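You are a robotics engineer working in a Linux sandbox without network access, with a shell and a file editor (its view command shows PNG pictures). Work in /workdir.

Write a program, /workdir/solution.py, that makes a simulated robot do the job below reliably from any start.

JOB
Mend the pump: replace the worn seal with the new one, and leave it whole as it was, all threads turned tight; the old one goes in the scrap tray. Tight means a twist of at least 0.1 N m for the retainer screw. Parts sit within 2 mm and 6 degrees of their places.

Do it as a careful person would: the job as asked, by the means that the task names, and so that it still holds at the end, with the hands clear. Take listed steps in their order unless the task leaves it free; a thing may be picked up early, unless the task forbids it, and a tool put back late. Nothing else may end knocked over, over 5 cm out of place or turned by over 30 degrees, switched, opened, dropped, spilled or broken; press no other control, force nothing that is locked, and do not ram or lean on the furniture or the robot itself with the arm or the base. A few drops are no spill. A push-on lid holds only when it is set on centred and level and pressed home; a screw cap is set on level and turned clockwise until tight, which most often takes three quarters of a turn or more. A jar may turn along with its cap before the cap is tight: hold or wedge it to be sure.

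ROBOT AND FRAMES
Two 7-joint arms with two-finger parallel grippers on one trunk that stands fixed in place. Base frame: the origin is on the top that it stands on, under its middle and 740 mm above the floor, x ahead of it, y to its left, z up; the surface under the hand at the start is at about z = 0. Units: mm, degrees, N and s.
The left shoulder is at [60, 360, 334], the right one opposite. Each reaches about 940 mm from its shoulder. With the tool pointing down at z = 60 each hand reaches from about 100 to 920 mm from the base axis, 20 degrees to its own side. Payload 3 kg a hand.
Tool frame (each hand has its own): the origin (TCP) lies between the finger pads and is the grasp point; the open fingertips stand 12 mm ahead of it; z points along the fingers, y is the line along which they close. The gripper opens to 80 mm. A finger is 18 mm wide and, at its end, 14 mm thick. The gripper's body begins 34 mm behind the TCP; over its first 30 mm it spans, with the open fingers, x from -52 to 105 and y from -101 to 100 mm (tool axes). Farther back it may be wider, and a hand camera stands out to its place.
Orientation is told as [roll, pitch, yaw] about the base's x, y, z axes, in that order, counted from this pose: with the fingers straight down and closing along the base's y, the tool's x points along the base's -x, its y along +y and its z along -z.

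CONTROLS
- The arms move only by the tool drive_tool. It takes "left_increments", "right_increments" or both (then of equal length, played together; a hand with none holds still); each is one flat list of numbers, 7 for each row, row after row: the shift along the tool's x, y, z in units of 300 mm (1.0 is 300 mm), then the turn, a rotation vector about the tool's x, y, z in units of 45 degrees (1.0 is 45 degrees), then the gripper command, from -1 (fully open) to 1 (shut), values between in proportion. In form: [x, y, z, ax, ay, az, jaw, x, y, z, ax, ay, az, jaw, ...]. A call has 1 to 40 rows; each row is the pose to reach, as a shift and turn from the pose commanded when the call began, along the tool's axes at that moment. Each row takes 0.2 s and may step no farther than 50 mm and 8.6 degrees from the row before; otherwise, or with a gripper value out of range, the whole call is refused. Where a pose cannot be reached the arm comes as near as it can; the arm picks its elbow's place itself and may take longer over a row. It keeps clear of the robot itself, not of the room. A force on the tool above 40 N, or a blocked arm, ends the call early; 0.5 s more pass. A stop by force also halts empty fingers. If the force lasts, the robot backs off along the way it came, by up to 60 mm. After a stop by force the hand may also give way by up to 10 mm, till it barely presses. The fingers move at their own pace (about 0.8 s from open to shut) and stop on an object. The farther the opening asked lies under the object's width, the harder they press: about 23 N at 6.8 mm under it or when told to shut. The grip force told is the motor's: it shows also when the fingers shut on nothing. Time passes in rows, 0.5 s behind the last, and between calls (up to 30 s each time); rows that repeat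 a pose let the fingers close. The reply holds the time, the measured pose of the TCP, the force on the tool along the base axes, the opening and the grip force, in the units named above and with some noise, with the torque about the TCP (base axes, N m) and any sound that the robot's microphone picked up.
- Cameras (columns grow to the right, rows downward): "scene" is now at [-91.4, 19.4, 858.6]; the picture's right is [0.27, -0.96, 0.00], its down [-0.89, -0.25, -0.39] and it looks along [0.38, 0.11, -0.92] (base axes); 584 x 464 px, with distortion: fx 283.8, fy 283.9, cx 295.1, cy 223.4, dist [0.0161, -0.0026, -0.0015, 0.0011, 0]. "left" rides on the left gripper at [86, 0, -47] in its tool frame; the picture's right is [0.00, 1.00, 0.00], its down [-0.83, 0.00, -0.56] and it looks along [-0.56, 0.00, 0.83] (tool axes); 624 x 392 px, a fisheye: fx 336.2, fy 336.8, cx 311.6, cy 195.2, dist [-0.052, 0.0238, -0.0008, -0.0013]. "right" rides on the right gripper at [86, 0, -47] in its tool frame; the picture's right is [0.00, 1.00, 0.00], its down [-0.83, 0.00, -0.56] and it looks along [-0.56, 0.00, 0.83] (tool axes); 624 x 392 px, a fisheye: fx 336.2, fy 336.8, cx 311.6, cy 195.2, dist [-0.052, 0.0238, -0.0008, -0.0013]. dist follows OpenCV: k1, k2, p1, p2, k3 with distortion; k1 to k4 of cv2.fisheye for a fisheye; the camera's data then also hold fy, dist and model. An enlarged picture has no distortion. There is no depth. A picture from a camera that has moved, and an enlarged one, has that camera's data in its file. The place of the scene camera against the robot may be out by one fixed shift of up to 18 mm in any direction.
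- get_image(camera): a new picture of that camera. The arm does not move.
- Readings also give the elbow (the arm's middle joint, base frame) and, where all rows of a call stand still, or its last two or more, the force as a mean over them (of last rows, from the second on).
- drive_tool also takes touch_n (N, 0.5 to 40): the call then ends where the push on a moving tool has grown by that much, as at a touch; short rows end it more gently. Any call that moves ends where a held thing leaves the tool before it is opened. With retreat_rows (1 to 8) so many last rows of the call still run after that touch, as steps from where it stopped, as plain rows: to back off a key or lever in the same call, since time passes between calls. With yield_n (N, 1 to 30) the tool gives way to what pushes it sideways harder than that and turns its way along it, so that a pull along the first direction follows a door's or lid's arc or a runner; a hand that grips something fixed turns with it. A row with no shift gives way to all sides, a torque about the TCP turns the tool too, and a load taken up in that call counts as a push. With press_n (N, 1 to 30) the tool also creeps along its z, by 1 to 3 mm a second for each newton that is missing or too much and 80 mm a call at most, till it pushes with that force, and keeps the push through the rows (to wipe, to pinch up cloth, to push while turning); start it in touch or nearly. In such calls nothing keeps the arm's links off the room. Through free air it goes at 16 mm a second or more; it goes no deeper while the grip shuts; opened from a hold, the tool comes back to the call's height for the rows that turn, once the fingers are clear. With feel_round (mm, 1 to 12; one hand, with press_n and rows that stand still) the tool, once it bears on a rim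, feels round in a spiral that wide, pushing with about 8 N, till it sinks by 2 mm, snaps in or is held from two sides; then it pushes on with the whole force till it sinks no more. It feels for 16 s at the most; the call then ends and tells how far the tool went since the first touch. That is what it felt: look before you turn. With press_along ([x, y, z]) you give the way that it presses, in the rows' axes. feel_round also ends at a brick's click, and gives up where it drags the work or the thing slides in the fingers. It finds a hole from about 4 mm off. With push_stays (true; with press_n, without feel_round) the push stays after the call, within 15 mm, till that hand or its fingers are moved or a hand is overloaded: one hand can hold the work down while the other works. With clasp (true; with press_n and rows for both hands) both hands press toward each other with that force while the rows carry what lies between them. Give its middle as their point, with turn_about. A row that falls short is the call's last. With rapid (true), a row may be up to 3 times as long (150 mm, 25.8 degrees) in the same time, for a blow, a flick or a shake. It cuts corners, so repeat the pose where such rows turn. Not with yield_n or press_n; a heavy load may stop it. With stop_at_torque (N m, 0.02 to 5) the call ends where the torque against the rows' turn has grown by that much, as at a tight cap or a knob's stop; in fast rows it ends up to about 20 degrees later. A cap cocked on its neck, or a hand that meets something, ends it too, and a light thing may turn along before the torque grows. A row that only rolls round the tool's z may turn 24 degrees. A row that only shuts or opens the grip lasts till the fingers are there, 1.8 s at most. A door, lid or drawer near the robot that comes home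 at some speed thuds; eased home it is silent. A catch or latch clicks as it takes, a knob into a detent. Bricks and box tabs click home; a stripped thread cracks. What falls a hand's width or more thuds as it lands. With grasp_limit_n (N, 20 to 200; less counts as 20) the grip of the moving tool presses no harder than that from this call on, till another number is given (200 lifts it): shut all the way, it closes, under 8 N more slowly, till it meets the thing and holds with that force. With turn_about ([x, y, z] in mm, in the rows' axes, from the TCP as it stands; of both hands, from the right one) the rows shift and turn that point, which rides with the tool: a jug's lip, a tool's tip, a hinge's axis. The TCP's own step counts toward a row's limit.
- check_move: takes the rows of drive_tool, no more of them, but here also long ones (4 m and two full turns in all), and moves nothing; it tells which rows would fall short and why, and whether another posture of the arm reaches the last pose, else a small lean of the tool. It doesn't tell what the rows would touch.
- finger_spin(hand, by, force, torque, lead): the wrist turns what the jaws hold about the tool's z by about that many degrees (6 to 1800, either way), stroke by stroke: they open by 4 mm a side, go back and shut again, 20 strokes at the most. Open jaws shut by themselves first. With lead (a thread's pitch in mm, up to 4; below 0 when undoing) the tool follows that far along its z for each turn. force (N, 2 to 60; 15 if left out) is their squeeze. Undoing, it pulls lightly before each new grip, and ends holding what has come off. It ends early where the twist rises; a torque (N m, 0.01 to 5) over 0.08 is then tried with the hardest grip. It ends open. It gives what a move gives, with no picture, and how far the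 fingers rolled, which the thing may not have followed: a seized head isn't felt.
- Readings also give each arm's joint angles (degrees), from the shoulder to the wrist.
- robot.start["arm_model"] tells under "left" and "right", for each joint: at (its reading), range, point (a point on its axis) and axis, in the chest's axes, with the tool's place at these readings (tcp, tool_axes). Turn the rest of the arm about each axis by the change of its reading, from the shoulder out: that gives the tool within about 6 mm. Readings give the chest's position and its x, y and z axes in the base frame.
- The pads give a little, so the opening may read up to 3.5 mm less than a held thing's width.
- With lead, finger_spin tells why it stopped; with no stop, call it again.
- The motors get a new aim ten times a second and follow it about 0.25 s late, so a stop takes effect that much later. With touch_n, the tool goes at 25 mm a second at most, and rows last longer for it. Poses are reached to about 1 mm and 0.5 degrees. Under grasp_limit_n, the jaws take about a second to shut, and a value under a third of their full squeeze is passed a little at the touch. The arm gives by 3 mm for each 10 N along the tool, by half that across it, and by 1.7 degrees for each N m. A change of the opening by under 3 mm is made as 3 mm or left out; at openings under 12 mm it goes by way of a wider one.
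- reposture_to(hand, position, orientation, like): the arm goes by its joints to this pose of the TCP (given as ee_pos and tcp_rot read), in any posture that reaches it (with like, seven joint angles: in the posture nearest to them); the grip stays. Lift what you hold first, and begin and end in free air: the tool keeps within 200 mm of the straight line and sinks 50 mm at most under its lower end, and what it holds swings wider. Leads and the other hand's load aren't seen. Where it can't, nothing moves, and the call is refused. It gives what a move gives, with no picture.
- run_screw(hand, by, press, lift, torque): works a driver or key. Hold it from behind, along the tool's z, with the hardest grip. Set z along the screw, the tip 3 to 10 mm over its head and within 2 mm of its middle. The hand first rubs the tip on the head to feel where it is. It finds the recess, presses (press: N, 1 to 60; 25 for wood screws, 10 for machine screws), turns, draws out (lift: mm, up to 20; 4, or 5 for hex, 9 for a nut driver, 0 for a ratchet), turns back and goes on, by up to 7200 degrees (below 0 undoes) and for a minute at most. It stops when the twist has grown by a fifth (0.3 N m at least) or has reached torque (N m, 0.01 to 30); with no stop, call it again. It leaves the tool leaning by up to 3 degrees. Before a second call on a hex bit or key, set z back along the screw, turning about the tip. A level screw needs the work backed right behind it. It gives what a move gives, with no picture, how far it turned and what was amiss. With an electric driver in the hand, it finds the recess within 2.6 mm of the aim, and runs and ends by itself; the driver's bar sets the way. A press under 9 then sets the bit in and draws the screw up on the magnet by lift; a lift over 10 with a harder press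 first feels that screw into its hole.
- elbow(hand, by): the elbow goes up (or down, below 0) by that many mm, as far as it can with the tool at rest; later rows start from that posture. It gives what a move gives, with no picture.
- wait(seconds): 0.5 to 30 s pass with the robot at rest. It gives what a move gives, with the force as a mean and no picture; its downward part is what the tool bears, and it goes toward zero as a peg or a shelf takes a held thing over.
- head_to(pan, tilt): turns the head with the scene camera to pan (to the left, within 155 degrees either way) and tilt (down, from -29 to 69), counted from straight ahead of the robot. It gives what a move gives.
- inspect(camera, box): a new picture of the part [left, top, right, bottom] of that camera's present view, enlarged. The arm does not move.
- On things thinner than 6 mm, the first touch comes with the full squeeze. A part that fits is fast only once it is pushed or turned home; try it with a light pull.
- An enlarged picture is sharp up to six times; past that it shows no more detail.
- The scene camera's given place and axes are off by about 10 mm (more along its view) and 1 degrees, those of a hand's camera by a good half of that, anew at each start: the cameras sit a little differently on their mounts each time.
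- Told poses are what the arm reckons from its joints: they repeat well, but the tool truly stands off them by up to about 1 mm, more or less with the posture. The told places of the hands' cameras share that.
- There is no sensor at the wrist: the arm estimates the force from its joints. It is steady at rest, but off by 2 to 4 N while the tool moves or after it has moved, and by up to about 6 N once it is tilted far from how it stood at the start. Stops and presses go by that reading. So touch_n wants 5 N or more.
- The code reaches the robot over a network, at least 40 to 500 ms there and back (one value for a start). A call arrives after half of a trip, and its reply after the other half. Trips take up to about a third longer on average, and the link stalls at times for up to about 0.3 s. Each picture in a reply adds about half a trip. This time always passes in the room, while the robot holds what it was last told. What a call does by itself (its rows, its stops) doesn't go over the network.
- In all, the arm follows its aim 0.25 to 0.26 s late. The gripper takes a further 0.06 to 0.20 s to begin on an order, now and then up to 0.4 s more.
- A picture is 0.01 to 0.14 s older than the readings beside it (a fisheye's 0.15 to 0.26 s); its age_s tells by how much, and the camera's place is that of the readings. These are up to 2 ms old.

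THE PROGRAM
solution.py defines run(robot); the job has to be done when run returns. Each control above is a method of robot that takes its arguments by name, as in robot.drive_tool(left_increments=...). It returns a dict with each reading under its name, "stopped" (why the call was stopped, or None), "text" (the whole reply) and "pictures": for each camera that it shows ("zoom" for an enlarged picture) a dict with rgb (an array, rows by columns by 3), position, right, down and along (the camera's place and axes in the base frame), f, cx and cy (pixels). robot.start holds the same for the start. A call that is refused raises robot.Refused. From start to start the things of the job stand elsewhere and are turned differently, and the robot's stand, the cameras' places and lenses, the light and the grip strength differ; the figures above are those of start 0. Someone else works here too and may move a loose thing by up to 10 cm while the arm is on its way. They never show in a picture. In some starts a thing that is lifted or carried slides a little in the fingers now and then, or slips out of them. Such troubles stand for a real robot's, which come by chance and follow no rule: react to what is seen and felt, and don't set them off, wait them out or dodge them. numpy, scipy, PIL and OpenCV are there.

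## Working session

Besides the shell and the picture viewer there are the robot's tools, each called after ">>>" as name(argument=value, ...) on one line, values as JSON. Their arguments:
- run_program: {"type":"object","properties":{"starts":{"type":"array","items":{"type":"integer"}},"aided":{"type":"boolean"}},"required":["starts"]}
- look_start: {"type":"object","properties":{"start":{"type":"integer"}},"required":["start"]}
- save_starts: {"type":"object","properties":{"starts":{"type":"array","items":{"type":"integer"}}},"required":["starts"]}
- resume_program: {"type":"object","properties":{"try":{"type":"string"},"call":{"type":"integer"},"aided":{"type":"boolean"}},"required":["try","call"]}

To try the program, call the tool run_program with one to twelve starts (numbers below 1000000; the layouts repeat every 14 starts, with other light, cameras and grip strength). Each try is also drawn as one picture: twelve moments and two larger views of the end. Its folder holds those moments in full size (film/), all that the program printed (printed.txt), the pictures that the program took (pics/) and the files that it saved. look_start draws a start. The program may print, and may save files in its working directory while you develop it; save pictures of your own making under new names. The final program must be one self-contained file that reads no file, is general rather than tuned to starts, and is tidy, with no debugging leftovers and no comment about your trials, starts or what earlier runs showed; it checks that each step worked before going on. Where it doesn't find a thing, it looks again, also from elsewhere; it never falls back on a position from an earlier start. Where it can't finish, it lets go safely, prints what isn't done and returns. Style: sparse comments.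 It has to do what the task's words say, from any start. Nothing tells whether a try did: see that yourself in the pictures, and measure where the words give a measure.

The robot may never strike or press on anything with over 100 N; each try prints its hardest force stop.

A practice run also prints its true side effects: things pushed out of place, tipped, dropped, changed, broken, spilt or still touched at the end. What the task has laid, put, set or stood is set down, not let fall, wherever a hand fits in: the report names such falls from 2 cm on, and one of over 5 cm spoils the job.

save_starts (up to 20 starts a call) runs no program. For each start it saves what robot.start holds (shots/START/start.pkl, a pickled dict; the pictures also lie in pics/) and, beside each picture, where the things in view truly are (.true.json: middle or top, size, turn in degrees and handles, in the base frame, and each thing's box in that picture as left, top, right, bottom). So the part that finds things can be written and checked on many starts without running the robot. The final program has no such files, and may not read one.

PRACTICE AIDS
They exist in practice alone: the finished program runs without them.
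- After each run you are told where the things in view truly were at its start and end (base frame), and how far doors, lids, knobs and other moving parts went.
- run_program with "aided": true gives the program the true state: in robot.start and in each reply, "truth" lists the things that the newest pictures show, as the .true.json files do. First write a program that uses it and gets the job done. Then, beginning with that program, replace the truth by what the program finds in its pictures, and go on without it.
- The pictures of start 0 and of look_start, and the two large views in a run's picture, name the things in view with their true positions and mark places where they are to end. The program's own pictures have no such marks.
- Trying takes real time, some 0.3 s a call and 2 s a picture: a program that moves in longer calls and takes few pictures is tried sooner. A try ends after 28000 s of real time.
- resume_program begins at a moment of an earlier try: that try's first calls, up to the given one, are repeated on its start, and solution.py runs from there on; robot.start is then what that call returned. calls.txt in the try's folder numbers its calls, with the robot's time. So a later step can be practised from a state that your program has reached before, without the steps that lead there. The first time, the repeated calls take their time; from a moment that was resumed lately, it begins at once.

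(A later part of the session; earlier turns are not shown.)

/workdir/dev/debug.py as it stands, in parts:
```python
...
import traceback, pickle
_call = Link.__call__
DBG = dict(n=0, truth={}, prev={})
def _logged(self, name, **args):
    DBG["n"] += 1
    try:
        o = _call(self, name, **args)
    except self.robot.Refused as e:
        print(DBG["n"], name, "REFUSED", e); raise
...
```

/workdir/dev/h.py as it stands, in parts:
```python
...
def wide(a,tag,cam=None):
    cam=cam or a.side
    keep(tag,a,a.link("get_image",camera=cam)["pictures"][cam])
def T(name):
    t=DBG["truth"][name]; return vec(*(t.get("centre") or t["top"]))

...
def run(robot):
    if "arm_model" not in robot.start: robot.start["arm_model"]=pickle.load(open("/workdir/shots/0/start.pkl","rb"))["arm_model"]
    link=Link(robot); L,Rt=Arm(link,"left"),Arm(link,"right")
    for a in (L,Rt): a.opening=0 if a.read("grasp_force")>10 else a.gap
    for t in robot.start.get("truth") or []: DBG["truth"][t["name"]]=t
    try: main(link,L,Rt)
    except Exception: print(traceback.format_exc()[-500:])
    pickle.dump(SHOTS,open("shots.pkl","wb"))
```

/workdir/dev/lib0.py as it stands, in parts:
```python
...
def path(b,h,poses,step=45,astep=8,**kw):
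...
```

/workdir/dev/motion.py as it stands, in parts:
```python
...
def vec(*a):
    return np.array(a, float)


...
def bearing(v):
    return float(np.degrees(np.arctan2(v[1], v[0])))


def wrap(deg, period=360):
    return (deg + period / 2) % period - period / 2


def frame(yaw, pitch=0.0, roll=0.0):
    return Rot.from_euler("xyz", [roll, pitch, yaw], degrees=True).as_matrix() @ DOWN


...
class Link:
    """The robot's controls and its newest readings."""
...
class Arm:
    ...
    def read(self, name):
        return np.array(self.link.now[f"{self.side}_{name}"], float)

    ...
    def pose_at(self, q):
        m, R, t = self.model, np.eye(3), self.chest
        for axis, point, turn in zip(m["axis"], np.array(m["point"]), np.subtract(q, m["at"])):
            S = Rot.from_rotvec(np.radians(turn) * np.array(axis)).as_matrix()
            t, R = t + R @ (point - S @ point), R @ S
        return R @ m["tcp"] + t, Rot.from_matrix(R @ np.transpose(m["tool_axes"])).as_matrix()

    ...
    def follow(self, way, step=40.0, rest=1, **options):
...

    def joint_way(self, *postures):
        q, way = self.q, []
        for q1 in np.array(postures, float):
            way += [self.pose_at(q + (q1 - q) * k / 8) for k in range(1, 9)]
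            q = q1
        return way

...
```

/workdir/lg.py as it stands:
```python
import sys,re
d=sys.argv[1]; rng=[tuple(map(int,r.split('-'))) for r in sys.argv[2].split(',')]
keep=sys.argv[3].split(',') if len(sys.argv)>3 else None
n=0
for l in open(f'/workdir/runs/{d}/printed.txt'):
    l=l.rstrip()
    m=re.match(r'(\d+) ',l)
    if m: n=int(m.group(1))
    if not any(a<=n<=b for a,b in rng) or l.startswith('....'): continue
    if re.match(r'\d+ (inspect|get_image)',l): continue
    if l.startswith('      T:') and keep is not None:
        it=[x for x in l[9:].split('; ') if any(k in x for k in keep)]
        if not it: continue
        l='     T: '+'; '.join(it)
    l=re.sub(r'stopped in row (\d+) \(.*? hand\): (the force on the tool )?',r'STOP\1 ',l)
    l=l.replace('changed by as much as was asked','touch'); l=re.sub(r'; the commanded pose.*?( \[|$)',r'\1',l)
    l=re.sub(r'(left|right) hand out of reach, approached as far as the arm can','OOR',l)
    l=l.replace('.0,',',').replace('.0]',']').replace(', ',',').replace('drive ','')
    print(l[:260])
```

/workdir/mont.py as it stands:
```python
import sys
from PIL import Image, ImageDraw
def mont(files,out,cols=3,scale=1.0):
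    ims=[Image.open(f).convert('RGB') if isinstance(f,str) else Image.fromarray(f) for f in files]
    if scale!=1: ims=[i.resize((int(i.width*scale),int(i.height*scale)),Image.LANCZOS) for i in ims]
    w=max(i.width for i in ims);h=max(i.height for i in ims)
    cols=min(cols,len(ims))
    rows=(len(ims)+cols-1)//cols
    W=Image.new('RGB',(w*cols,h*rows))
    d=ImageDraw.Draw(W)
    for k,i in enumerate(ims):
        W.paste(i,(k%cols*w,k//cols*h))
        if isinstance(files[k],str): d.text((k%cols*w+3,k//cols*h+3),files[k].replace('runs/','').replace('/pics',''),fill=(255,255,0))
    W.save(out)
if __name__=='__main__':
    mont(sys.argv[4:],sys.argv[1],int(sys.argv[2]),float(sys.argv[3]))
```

```bash
cd /workdir && python3 lg.py 012_start11 218-232 "electric,way bar" | cut -c1-230; python3 -c "
import pickle
from mont import mont
S=pickle.load(open(f'runs/012_start11/shots.pkl','rb'))
ims=[s['pic']['rgb'] for s in S if s['tag'].startswith('bar')][:3]
S=pickle.load(open(f'runs/012_start1/shots.pkl','rb'))
ims+=[s['pic']['rgb'] for s in S if s['tag'].startswith('bar')][:1]
mont(ims,'pics/m.png',2,1.3)
"
```

```text
218 l 346.8 [389,-111.6,395.9] [4.2,-86.5,-59.3] F [2.8,0.8,0] Tz -0.36 g 44.8 0.1 q [-41,81,100,143,-164,47,89]
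220 l 348.1 [393,-119.9,395] [3.4,-86.5,-58.5] F [4.1,1,0.5] Tz -0.17 g 79.8 0.1 q [-40,78,99,141,-164,47,92]   ['OOR: row 2 (row 2: joint 5 at its end (1 is at the shoulder); short by 11.0 mm and 1.0 degrees)']
222 l 349.6 [400,-127.8,394] [-0.3,-86.3,-55.2] F [1.6,1,0.3] Tz -0.04 g 79.8 0.0 q [-38,78,99,139,-164,46,91]   ['OOR: row 3 (row 3: joint 5 at its end (1 is at the shoulder); short by 5.0 mm and 1.0 degrees)']
223 l 354.4 [422.1,-145.5,397.5] [-0.9,-86.3,-54.6] F [2,0.5,0.1] Tz -0.14 g 79.8 0.0 q [-32,99,99,135,-164,49,70]   ['OOR: row 20 (row 20: joint 2,5 at its end (1 is at the shoulder); short by 3.0 mm and 1.0 degrees)']
224 l 357.4 [433.4,-153.1,398.4] [-0.4,-86.4,-55.7] F [-2.9,4.7,-0.7] Tz -0.44 g 80.1 1.1 q [-31,99,99,132,-164,47,69]   ['OOR: row 12 (row 12: joint 2,5 at its end (1 is at the shoulder); short by 3.0 mm and 1.0 degrees)']
     T: way bar (green -4.7; electric cross ([432,-172,451],125,1)
225 l 359.6 [439.6,-153.4,399.3] [-0.2,-86.4,-56.2] F [-4.5,9.5,-0.8] Tz -0.58 g 79.8 0.0 q [-30,99,99,131,-163,46,69]   ['OOR: row 6 (row 6: joint 2,5 at its end (1 is at the shoulder); short by 3.0 mm and 1.0 degrees)']
     T: way bar (green 0.9; electric cross ([433,-174,452],125,2)
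226 l 361.1 [442.5,-152.4,399.5] [0.9,-86.7,-57.1] F [-4.8,12.2,-2.2] Tz -0.57 g 79.5 0.1 q [-31,99,99,130,-163,45,69]   ['OOR: row 4 (row 4: joint 2,5 at its end (1 is at the shoulder); short by 3.0 mm and 1.0 degrees)','heard: c
     T: way bar (green 4.8; electric cross ([433,-175,452],125,2)
227 l 362.3 [436.4,-158.4,400.2] [5.7,-86.3,-61.8] F [-4.9,13.7,-2.5] Tz -0.95 g 79.8 1.6 q [-30,98,99,131,-163,47,69]   ['OOR: row 3 (row 3: joint 2,5 at its end (1 is at the shoulder); short by 6.0 mm and 1.0 degrees)','heard: c
     T: way bar (green -4.9; electric cross ([435,-176,452],126,3)
     T: way bar (green -4.8
229 l 363.6 [420.9,-141,397.2] [-2.9,-86.4,-51] F [3.1,0.2,-0.8] Tz -0.21 g 79.8 0.1 q [-34,86,98,135,-164,48,83]   ['OOR: row 2 (row 2: joint 5 at its end (1 is at the shoulder); short by 29.0 mm and 1.0 degrees)']
     T: electric cross ([430,-170,451],125,0); way bar (green -5.0
230 r 365.6 [374.1,-153.7,457.9] [-3,-1.8,60.7] F [-0.8,0.3,-3.1] Tz -0.08 g 44.0 40.9 q [7,-38,21,134,12,79,-39]  STOP6 passed its limit at 54 N (the readings are from after the
     T: electric cross ([383,-147,419],145,14)
!!!! carry stopped STOP6 passed its limit at 54 N (the readings are from after the stop)
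```

View /workdir/pics/m.png

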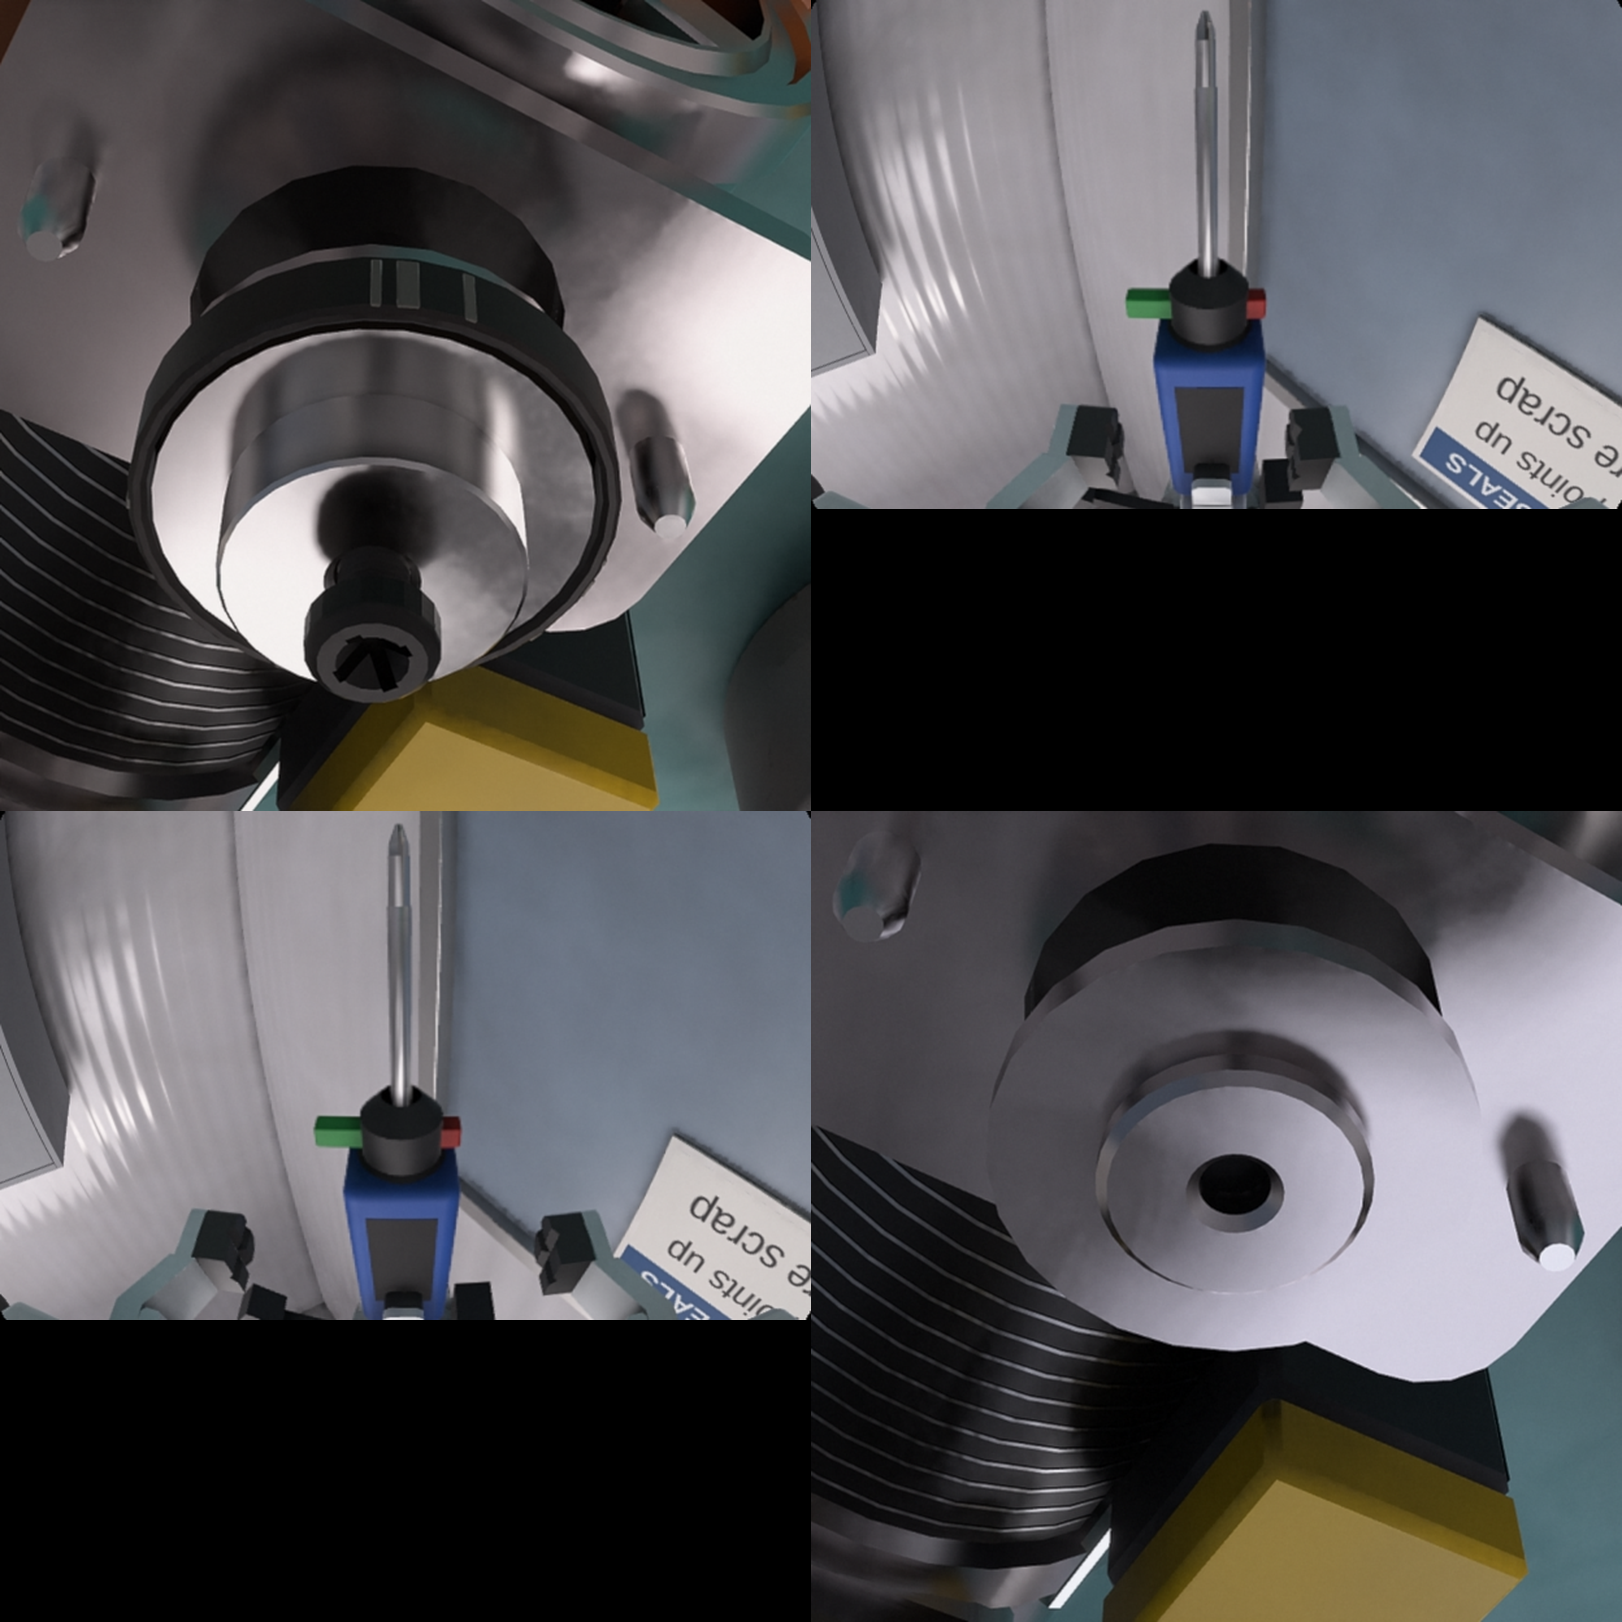

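```bash
cd /workdir && for s in 1 12; do python3 lg.py 012_start$s 38-78 "zzz" | sed -e 's/ F \[[^]]*\] Tz [-0-9.]*//' | cut -c1-150; echo; done; python3 lg.py 012_start12 104-122 zzz | sed -e 's/ F \[[^]]*\] Tz [-0-9.]*//' | cut -c1-220
```

```text
38 l 56.3 [420.4,-230.6,31.4] [0.1,0,119.7] g 56.8 28.0 q [55,49,4,91,-5,40,-179] {'touch_n': 5} STOP10 touch
39 l 57.4 [420.4,-230.6,31.3] [0.1,0.1,119.7] g 79.8 0.1 q [55,49,4,91,-5,40,-179]
40 l 59.4 [419.5,-230.5,81.4] [0.1,0,119.7] g 79.8 0.0 q [54,44,5,93,-5,44,-179]
41 l 62.5 [189.5,-40.2,198.6] [-0.1,0,120.2] g 79.8 0.1 q [58,-9,14,151,4,38,-170]
43 l 64.2 [189.5,-39.5,299] [-0.1,0,120.2] g 79.8 0.1 q [62,-20,10,145,4,55,-171]
44 l 69.8 [184,318.5,596.2] [-30.4,18.9,-79.2] g 79.8 0.1 q [15,-44,2,116,0,143,-58]
45 l 71.1 [99.5,350.4,629] [-35.6,30.4,-70.1] g 79.8 0.1 q [10,-50,3,115,-4,160,-53]
46 repos l 72.1 [98.4,350,628.9] [-35.6,29.9,-70.1] g 79.8 0.1 q [14,-50,0,115,0,160,-46]
47 r 77.9 [249.8,260.1,330.1] [0.2,0.1,-180] g 80.0 0.0 q [60,18,15,95,-5,68,-104]
50 r 79.8 [210.7,389.5,275] [0,0.1,179.9] g 80.0 0.0 q [71,46,13,58,-10,76,-97]
52 r 80.9 [210.6,391,240.1] [-0.2,-0.2,-179.6] g 80.0 0.0 q [71,48,13,62,-10,72,-98]
53 r 84.0 [211.8,389.9,198.1] [-0.2,-0.1,179.8] g 80.0 0.1 q [45,68,65,62,-58,81,-80]
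54 r 84.8 [211,389.6,198.2] [0.3,0.1,179.8] g 80.0 0.1 q [46,68,65,61,-58,81,-80]
55 r 86.6 [210.7,390.1,198.2] [0.4,0.2,179.8] g 42.0 28.3 q [46,68,65,61,-58,82,-80] {'grasp_limit_n': 200}
57 r 89.5 [210.4,389.5,277.9] [0.3,0.1,179.8] g 42.0 28.0 q [49,63,66,54,-54,89,-83]
59 r 92.8 [250.7,59.2,449.1] [-0.2,-0.1,150.2] g 42.0 27.9 q [-34,47,122,118,-38,91,-52]
60 elbow r 94.8 [250.9,59.6,450.1] [-0.2,-0.1,150.3] g 42.0 28.1 q [-88,20,157,121,-8,78,-78] {'by': 300}  ['OOR: row 1']
61 r 97.5 [299.5,-80.4,399.3] [0.1,0,90] g 41.8 27.9 q [-88,42,146,141,-22,78,-20]
64 r 99.5 [190.3,-39.4,365.5] [-0.1,0.1,89.9] g 41.8 27.9 q [-74,45,148,148,-23,74,0]
tip offset [   0.7    0.4 -192.5]
65 r 100.7 [189.5,-40.2,352.2] [-0.1,0.1,89.9] g 41.8 27.0 q [-74,45,147,150,-24,72,0]
66 r 101.5 [188.8,-40.7,347.6] [-0.1,0.1,89.9] g 41.8 27.8 q [-74,45,147,150,-24,72,0]
68 r 104.5 [189.9,-40.5,339.7] [0.1,-0.1,89.9] g 41.8 28.2 q [-73,45,146,151,-25,70,0] {'touch_n': 6} STOP12 touch
69 r 107.1 [190,-39.9,343.6] [0.1,-0.2,89.8] g 41.8 27.8 q [-73,45,146,151,-25,71,0] {'press_n': 14}
70 r 109.7 [190,-39.5,345.6] [0.1,-0.3,89.8] g 41.8 27.9 q [-73,46,146,151,-25,71,0] {'press_n': 14}
71 r 112.2 [190.1,-39.5,345.6] [0.1,-0.3,89.8] g 41.8 27.7 q [-73,46,146,151,-25,71,0] {'press_n': 14}
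73 r 114.1 [189.9,-40.4,350.4] [0.1,-0.3,89.8] g 41.8 28.1 q [-73,46,146,150,-25,72,0]
74 r 116.0 [189.5,-40.2,385.9] [0.1,-0.3,89.9] g 41.8 28.1 q [-72,47,148,146,-24,77,0]
76 r 119.5 [481.5,-399.4,381.1] [-0.2,0.2,35.4] g 41.8 28.3 q [-107,58,122,132,-46,89,-1]
77 l 125.5 [234.3,-31.2,299.8] [0.1,0,130.7] g 79.8 0.0 q [65,-18,1,144,0,55,-164]
78 l 126.6 [204.5,-37,281] [-0.4,0,120] g 79.8 0.1 q [68,-18,2,146,0,52,-170]

38 l 60.5 [370.2,-280.1,30.8] [-0.1,-0.1,119.8] g 79.8 0.0 q [58,53,8,84,-9,44,-171]
39 l 62.5 [369.6,-279.8,81.1] [-0.1,-0.1,119.8] g 79.8 0.1 q [57,47,9,86,-9,47,-171]
40 l 65.8 [138.9,-90.9,198.5] [-0.2,0.2,120.3] g 79.8 0.1 q [60,-3,21,144,2,38,-161]
42 l 67.6 [139.5,-90.9,299.2] [-0.2,0.2,120.3] g 79.8 0.1 q [60,-14,20,138,5,55,-164]
43 l 73.3 [184.7,320.8,594.7] [-31,18.9,-79.6] g 79.8 0.1 q [15,-44,2,116,0,143,-59]
44 l 74.7 [99.3,349.1,628.9] [-35.4,30,-69.9] g 79.8 0.0 q [10,-50,2,115,-3,160,-51]
45 repos l 75.7 [98.8,349.7,628.9] [-35.4,30,-70] g 79.8 0.1 q [15,-50,0,115,0,160,-45]
46 r 81.7 [250.4,260.2,329.9] [0,0.2,-180] g 80.0 0.0 q [60,18,15,95,-5,67,-104]
49 r 83.7 [198.2,332.9,275] [-0.1,-0.2,169] g 80.0 0.0 q [69,32,12,83,-6,66,-87]
51 r 85.0 [199.3,333.4,240.2] [0.3,0,169] g 80.0 0.0 q [69,34,12,84,-7,63,-86]
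52 r 87.6 [198.6,333,198.6] [-0.2,-0.2,169] g 80.0 0.0 q [46,44,43,86,-32,63,-73]
53 r 88.5 [199.4,333.4,197.7] [0.2,0,169.1] g 80.0 0.0 q [45,45,45,85,-34,64,-72]
54 r 90.6 [199.6,333.4,197.5] [0.2,0.1,169] g 42.0 28.6 q [45,45,45,85,-34,64,-72] {'grasp_limit_n': 200}
56 r 93.6 [199.5,333.5,277.1] [0.2,0.1,169] g 42.0 29.2 q [45,41,47,81,-30,72,-75]
58 r 97.1 [198.5,9.2,449.5] [-0.2,-0.1,150.1] g 42.0 29.3 q [18,-41,38,130,24,85,-103]
59 elbow r 98.5 [198.9,9.2,449.2] [-0.1,-0.1,150.1] g 42.0 28.6 q [43,-33,21,131,11,80,-92] {'by': 300}  ['OOR: row 1']
60 r 101.4 [250.1,-130.7,400.2] [-0.2,-0.1,90.1] g 42.0 29.2 q [27,-52,18,150,14,80,-54]
63 r 103.6 [140.2,-89.1,364.7] [0.1,0.3,90] g 42.0 28.8 q [36,-60,29,156,25,82,-42]
tip offset [  -1.2   -3.9 -190.7]
64 r 104.8 [142.4,-85.9,351.5] [0.2,-0.2,90] g 42.0 28.4 q [36,-59,30,157,26,79,-42]
65 r 105.9 [142.3,-86.3,346] [-0.2,-0.3,90] g 42.0 28.5 q [37,-59,30,158,26,78,-42]
67 r 108.7 [141.4,-86.3,338.5] [-0.1,0.3,90] g 42.0 28.6 q [37,-59,31,159,27,77,-42] {'touch_n': 6} STOP10 touch
68 r 111.3 [141.8,-85.8,342.1] [0,0.4,90] g 42.0 29.0 q [37,-58,31,158,26,78,-42] {'press_n': 14}
69 r 113.9 [141.5,-85.5,344.3] [-0.1,0.4,90] g 42.0 29.0 q [37,-58,31,158,26,78,-42] {'press_n': 14}
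70 r 116.6 [141.7,-85.9,344.3] [0,0.3,90] g 42.0 29.3 q [37,-58,31,158,26,78,-42] {'press_n': 14}
72 r 118.6 [141.6,-86.4,351.6] [-0.2,0.3,90] g 42.0 29.5 q [37,-59,30,157,26,79,-42]
73 r 120.6 [142.3,-87,386.2] [-0.1,0.3,89.9] g 42.0 28.8 q [36,-59,28,152,23,84,-41]
75 r 124.3 [478.8,-400,380.4] [-0.2,-0.2,35] g 42.0 28.9 q [-3,-24,-2,137,-1,68,-39]
76 l 130.1 [233.8,-31.5,298.6] [0.1,0,130.8] g 79.8 0.0 q [66,-18,0,144,0,55,-163]
77 l 131.4 [204.8,-36.4,281.9] [0,0,119.9] g 79.8 0.1 q [69,-18,1,146,0,52,-170]
78 l 133.0 [141,-90.3,251] [0,0,119.9] g 47.9 0.0 q [72,-9,8,142,2,47,-161]

104 l 165.6 [140.9,-89.5,172.6] [-0.1,0,120.1] g 42.0 5.8 q [66,0,14,145,0,34,-160]
106 l 167.6 [141.1,-89.6,313] [-0.1,0.1,120.1] g 42.0 5.8 q [72,-14,8,137,2,57,-162]
107 l 172.9 [376.7,392.1,310.8] [0,0.3,-71.5] g 42.0 5.4 q [5,-42,-10,159,-8,62,-71]
108 l 175.7 [279.5,559.9,309.9] [0.1,0.1,0.1] g 42.0 5.3 q [-28,-48,-14,162,-11,65,-32]
110 l 179.7 [223,553.6,168.3] [-0.1,0.2,0.1] g 42.0 5.8 q [-107,-98,81,174,82,100,-100]   ['OOR: row 5 (row 5: joint 2,4 at its end (1 is at the shoulder); short by 7.0 mm and 0.0 degrees)']
112 l 180.7 [223,554.1,166.5] [-0.4,0.1,0.1] g 42.0 5.8 q [-107,-98,81,174,82,99,-101]   ['OOR: row 1 (row 1: joint 2,4 at its end (1 is at the shoulder); short by 16.0 mm and 0.0 degrees)']
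113 l 183.2 [222.5,556,155.4] [-0.4,0.1,0.2] g 42.0 5.2 q [-107,-98,84,174,85,99,-101] {'touch_n': 5}  ['OOR: row 9 (row 9: joint 2,4 at its end (1 is at the shoulder); short by 3.0 mm and 0.0 degrees)']
114 l 184.2 [222.7,556,155.4] [-0.6,0.6,0.2] g 52.1 0.1 q [-107,-98,84,174,84,99,-101]
115 l 186.2 [222.2,555.2,205.2] [-0.6,0.6,0.1] g 52.1 0.0 q [-107,-90,69,172,68,94,-100]
117 l 192.9 [367.4,153.8,310.4] [-0.1,0.3,-164.7] g 52.1 0.0 q [-35,-62,58,148,50,82,-172]
118 l 197.7 [141.2,-90.7,196.4] [-0.1,0.3,120.1] g 52.1 0.0 q [41,-4,39,145,3,38,-162]
120 l 199.1 [160.3,-161.4,199.7] [0.2,-0.1,120.2] g 64.0 0.0 q [41,10,38,130,-8,43,-155]   ['OOR: row 3 (row 3: the arm would meet the other arm; short by 18.0 mm and 0.0 degrees)']
122 l 200.1 [160.5,-162.3,198.5] [0.3,0,120.2] g 64.0 0.2 q [41,10,38,130,-9,42,-154]   ['OOR: row 1 (row 1: the arm would meet the other arm; short by 19.0 mm and 0.0 degrees)']
```

```bash
cd /workdir && python3 - <<'E'
s=open('dev/motion.py').read()
s=s.replace('''    def joint_way(''','''    def posture(self, p, R):
        """Joint angles for a pose, with the elbow up."""
        sign, az = self.model["axis"][0][2], bearing(p - self.shoulder)
        low, high = np.transpose(self.model["range"])
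        twist = wrap(sign * (az - bearing(R[:, 1]) + 90) + 45) - 45

        def miss(q):
            p1, R1 = self.pose_at(q)
            return np.r_[p1 - p, 200 * Rot.from_matrix(R.T @ R1).as_rotvec(), 0.05 * q[2]]

        seed = np.clip([sign * az, 0, 0, 130, 0, 50 + np.degrees(np.arccos(-R[2, 2])), twist], low + 1, high - 1)
        return least_squares(miss, seed, bounds=(low, high), max_nfev=25).x

    def joint_way(''')
open('dev/motion.py','w').write(s)
s=open('dev/debug.py').read()
s=s.replace('_call = Link.__call__','''_call = Link.__call__
import builtins
_LOG = open("log.txt","w")
def print(*a):
    builtins.print(*a, file=_LOG); _LOG.flush()
def say(*a):
    print(*a); builtins.print(*a)''')
open('dev/debug.py','w').write(s)
s=open('lg.py').read().replace("open(f'/workdir/runs/{d}/printed.txt')","open(f'/workdir/runs/{d}/'+('log.txt' if os.path.exists(f'/workdir/runs/{d}/log.txt') else 'printed.txt'))").replace('import sys,re','import sys,re,os')
open('lg.py','w').write(s)
s=open('dev/h.py').read().replace("print(traceback","say(traceback")
open('dev/h.py','w').write(s)
E
cat > dev/x.py <<'E'
def check(a,poses):
    p0,R0,rows=a.p,a.R,[]
    for p,R in poses: rows+=[*(R0.T@(p-p0)/300),*(Rot.from_matrix(R0.T@R).as_rotvec(degrees=True)/45),1-a.opening/40]
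    return a.link("check_move",**{a.side+"_increments":[float(x) for x in rows]})["text"]
def main(link,L,Rt):
    import re
    Rt.follow(Rt.joint_way(Rt.posture(vec(480,-400,380),frame(35))))
    L.opening=60
    L.follow(L.joint_way(MID,L.posture(vec(220,-40,260),frame(150))))
    for name,p,R in (("A",vec(480,-400,380),frame(35)),("A2",vec(540,-270,480),frame(50)),("B",vec(520,-60,560),frame(70))):
        Rt.follow(Rt.joint_way(Rt.posture(p,R)))
        for N in ((250,-310),(200,-310)):
            for lean in (0,12,22):
                row=[]
                for yaw in (120,150,180,205):
                    R=frame(yaw,-lean)
                    t=check(L,[(vec(*N,z),R) for z in (200,130,75,29)]); print(name,N,yaw,lean,t)
                    row.append(",".join(f"{r}:{int(float(d))}" for r,d in re.findall(r"row (\d)[^()]*?short by ([\d.]+)",t)) or t[:12])
                say(name,N,lean,row)
    link("head_to",pan=-80,tilt=45); wide(L,"room","scene")
E
cat dev/motion.py dev/debug.py dev/h.py dev/x.py > solution.py; python3 -c "
exec(open('dev/motion.py').read()); print(frame(180,-20).round(2))"
```

```text
[[ 0.94 -0.   -0.34]
 [-0.   -1.    0.  ]
 [-0.34  0.   -0.94]]
```

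>>> run_program(starts=[12], aided=true)

```text
start 12: the program ran to its end; ended at 27 s after 80 calls; force stops 0; side effects: none; picture: runs/015_start12/film.png
truly, at the start (base frame, mm): new seal middle [200.0, -310.0, 20.0], turned -90.0 degrees; finned cylinder middle [140.0, -90.0, 134.0], turned -90.0 degrees; scrap tray top [200.0, 550.0, 4.0], turned -180.0 degrees; cup seal leaflet middle [404.0, 323.0, 133.0], turned -104.0 degrees; electric cross screwdriver middle [199.0, 333.0, 159.0], turned -101.0 degrees; way bar (green end pushed in: it drives in; red: o middle [205.0, 332.0, 109.0], slid to -5.0 (shut -5.0, open 5.0)
truly, at the end (base frame, mm): new seal middle [200.0, -310.0, 20.0], turned -90.0 degrees; finned cylinder middle [140.0, -90.0, 134.0], turned -90.0 degrees; scrap tray top [200.0, 550.0, 4.0], turned -180.0 degrees; returned twin pump middle [131.0, -30.0, 120.0], turned -90.0 degrees; cross screwdriver middle [-8.0, -177.0, 15.0], turned -75.0 degrees; electric cross screwdriver middle [199.0, 333.0, 159.0], turned -101.0 degrees; way bar (green end pushed in: it drives in; red: o middle [205.0, 332.0, 109.0], slid to -5.0 (shut -5.0, open 5.0); electric cross screwdriver shaft middle [201.0, 332.0, 55.0], turned to -0.0 degrees (shut 0.0, open 360.0); tool block middle [201.0, 332.0, 35.0], turned -104.0 degrees; cup seal leaflet middle [404.0, 323.0, 133.0], turned -104.0 degrees
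truly, parts that move: way bar (green end pushed in: it drives in; red: o slides from -5 (shut) to 5 (open) mm: -5 at the start, -5 to -5 on the way, -5 at the end; electric cross screwdriver shaft turns from 0 (shut) to 360 (open) degrees: -0 at the start, -0 to -0 on the way, -0 at the end
A (250, -310) 0 ['3:37', 'every row is', 'every row is', 'every row is']
A (250, -310) 12 ['every row is', 'every row is', 'every row is', 'every row is']
A (250, -310) 22 ['every row is', 'every row is', 'every row is', 'every row is']
A (200, -310) 0 ['1:72', '2:69', '1:12', '1:9']
A (200, -310) 12 ['1:10', '2:32', 'every row is', 'every row is']
A (200, -310) 22 ['2:66', '3:38', 'every row is', 'every row is']
A2 (250, -310) 0 ['3:37', 'every row is', 'every row is', 'every row is']
A2 (250, -310) 12 ['3:26', 'every row is', 'every row is', 'every row is']
A2 (250, -310) 22 ['every row is', 'every row is', 'every row is', 'every row is']
A2 (200, -310) 0 ['1:46', '1:12', '2:68', '2:68']
A2 (200, -310) 12 ['1:33', '3:42', 'every row is', 'every row is']
A2 (200, -310) 22 ['1:12', '3:38', 'every row is', 'every row is']
B (250, -310) 0 ['3:37', 'every row is', 'every row is', 'every row is']
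B (250, -310) 12 ['every row is', 'every row is', 'every row is', 'every row is']
B (250, -310) 22 ['every row is', 'every row is', 'every row is', 'every row is']
B (200, -310) 0 ['1:30', '1:23', '3:33', '3:33']
B (200, -310) 12 ['1:23', '3:42', 'every row is', 'every row is']
B (200, -310) 22 ['1:28', '3:38', 'every row is', 'every row is']
```

```bash
cd /workdir && ls runs/015_start12/pics; python3 mont.py pics/m.png 2 1.3 runs/015_start12/pics/000_scene.png $(ls runs/015_start12/pics/*scene.png | tail -1)
```

```text
000_left.json
000_left.png
000_right.json
000_right.png
000_scene.json
000_scene.png
084_scene.json
084_scene.png
```

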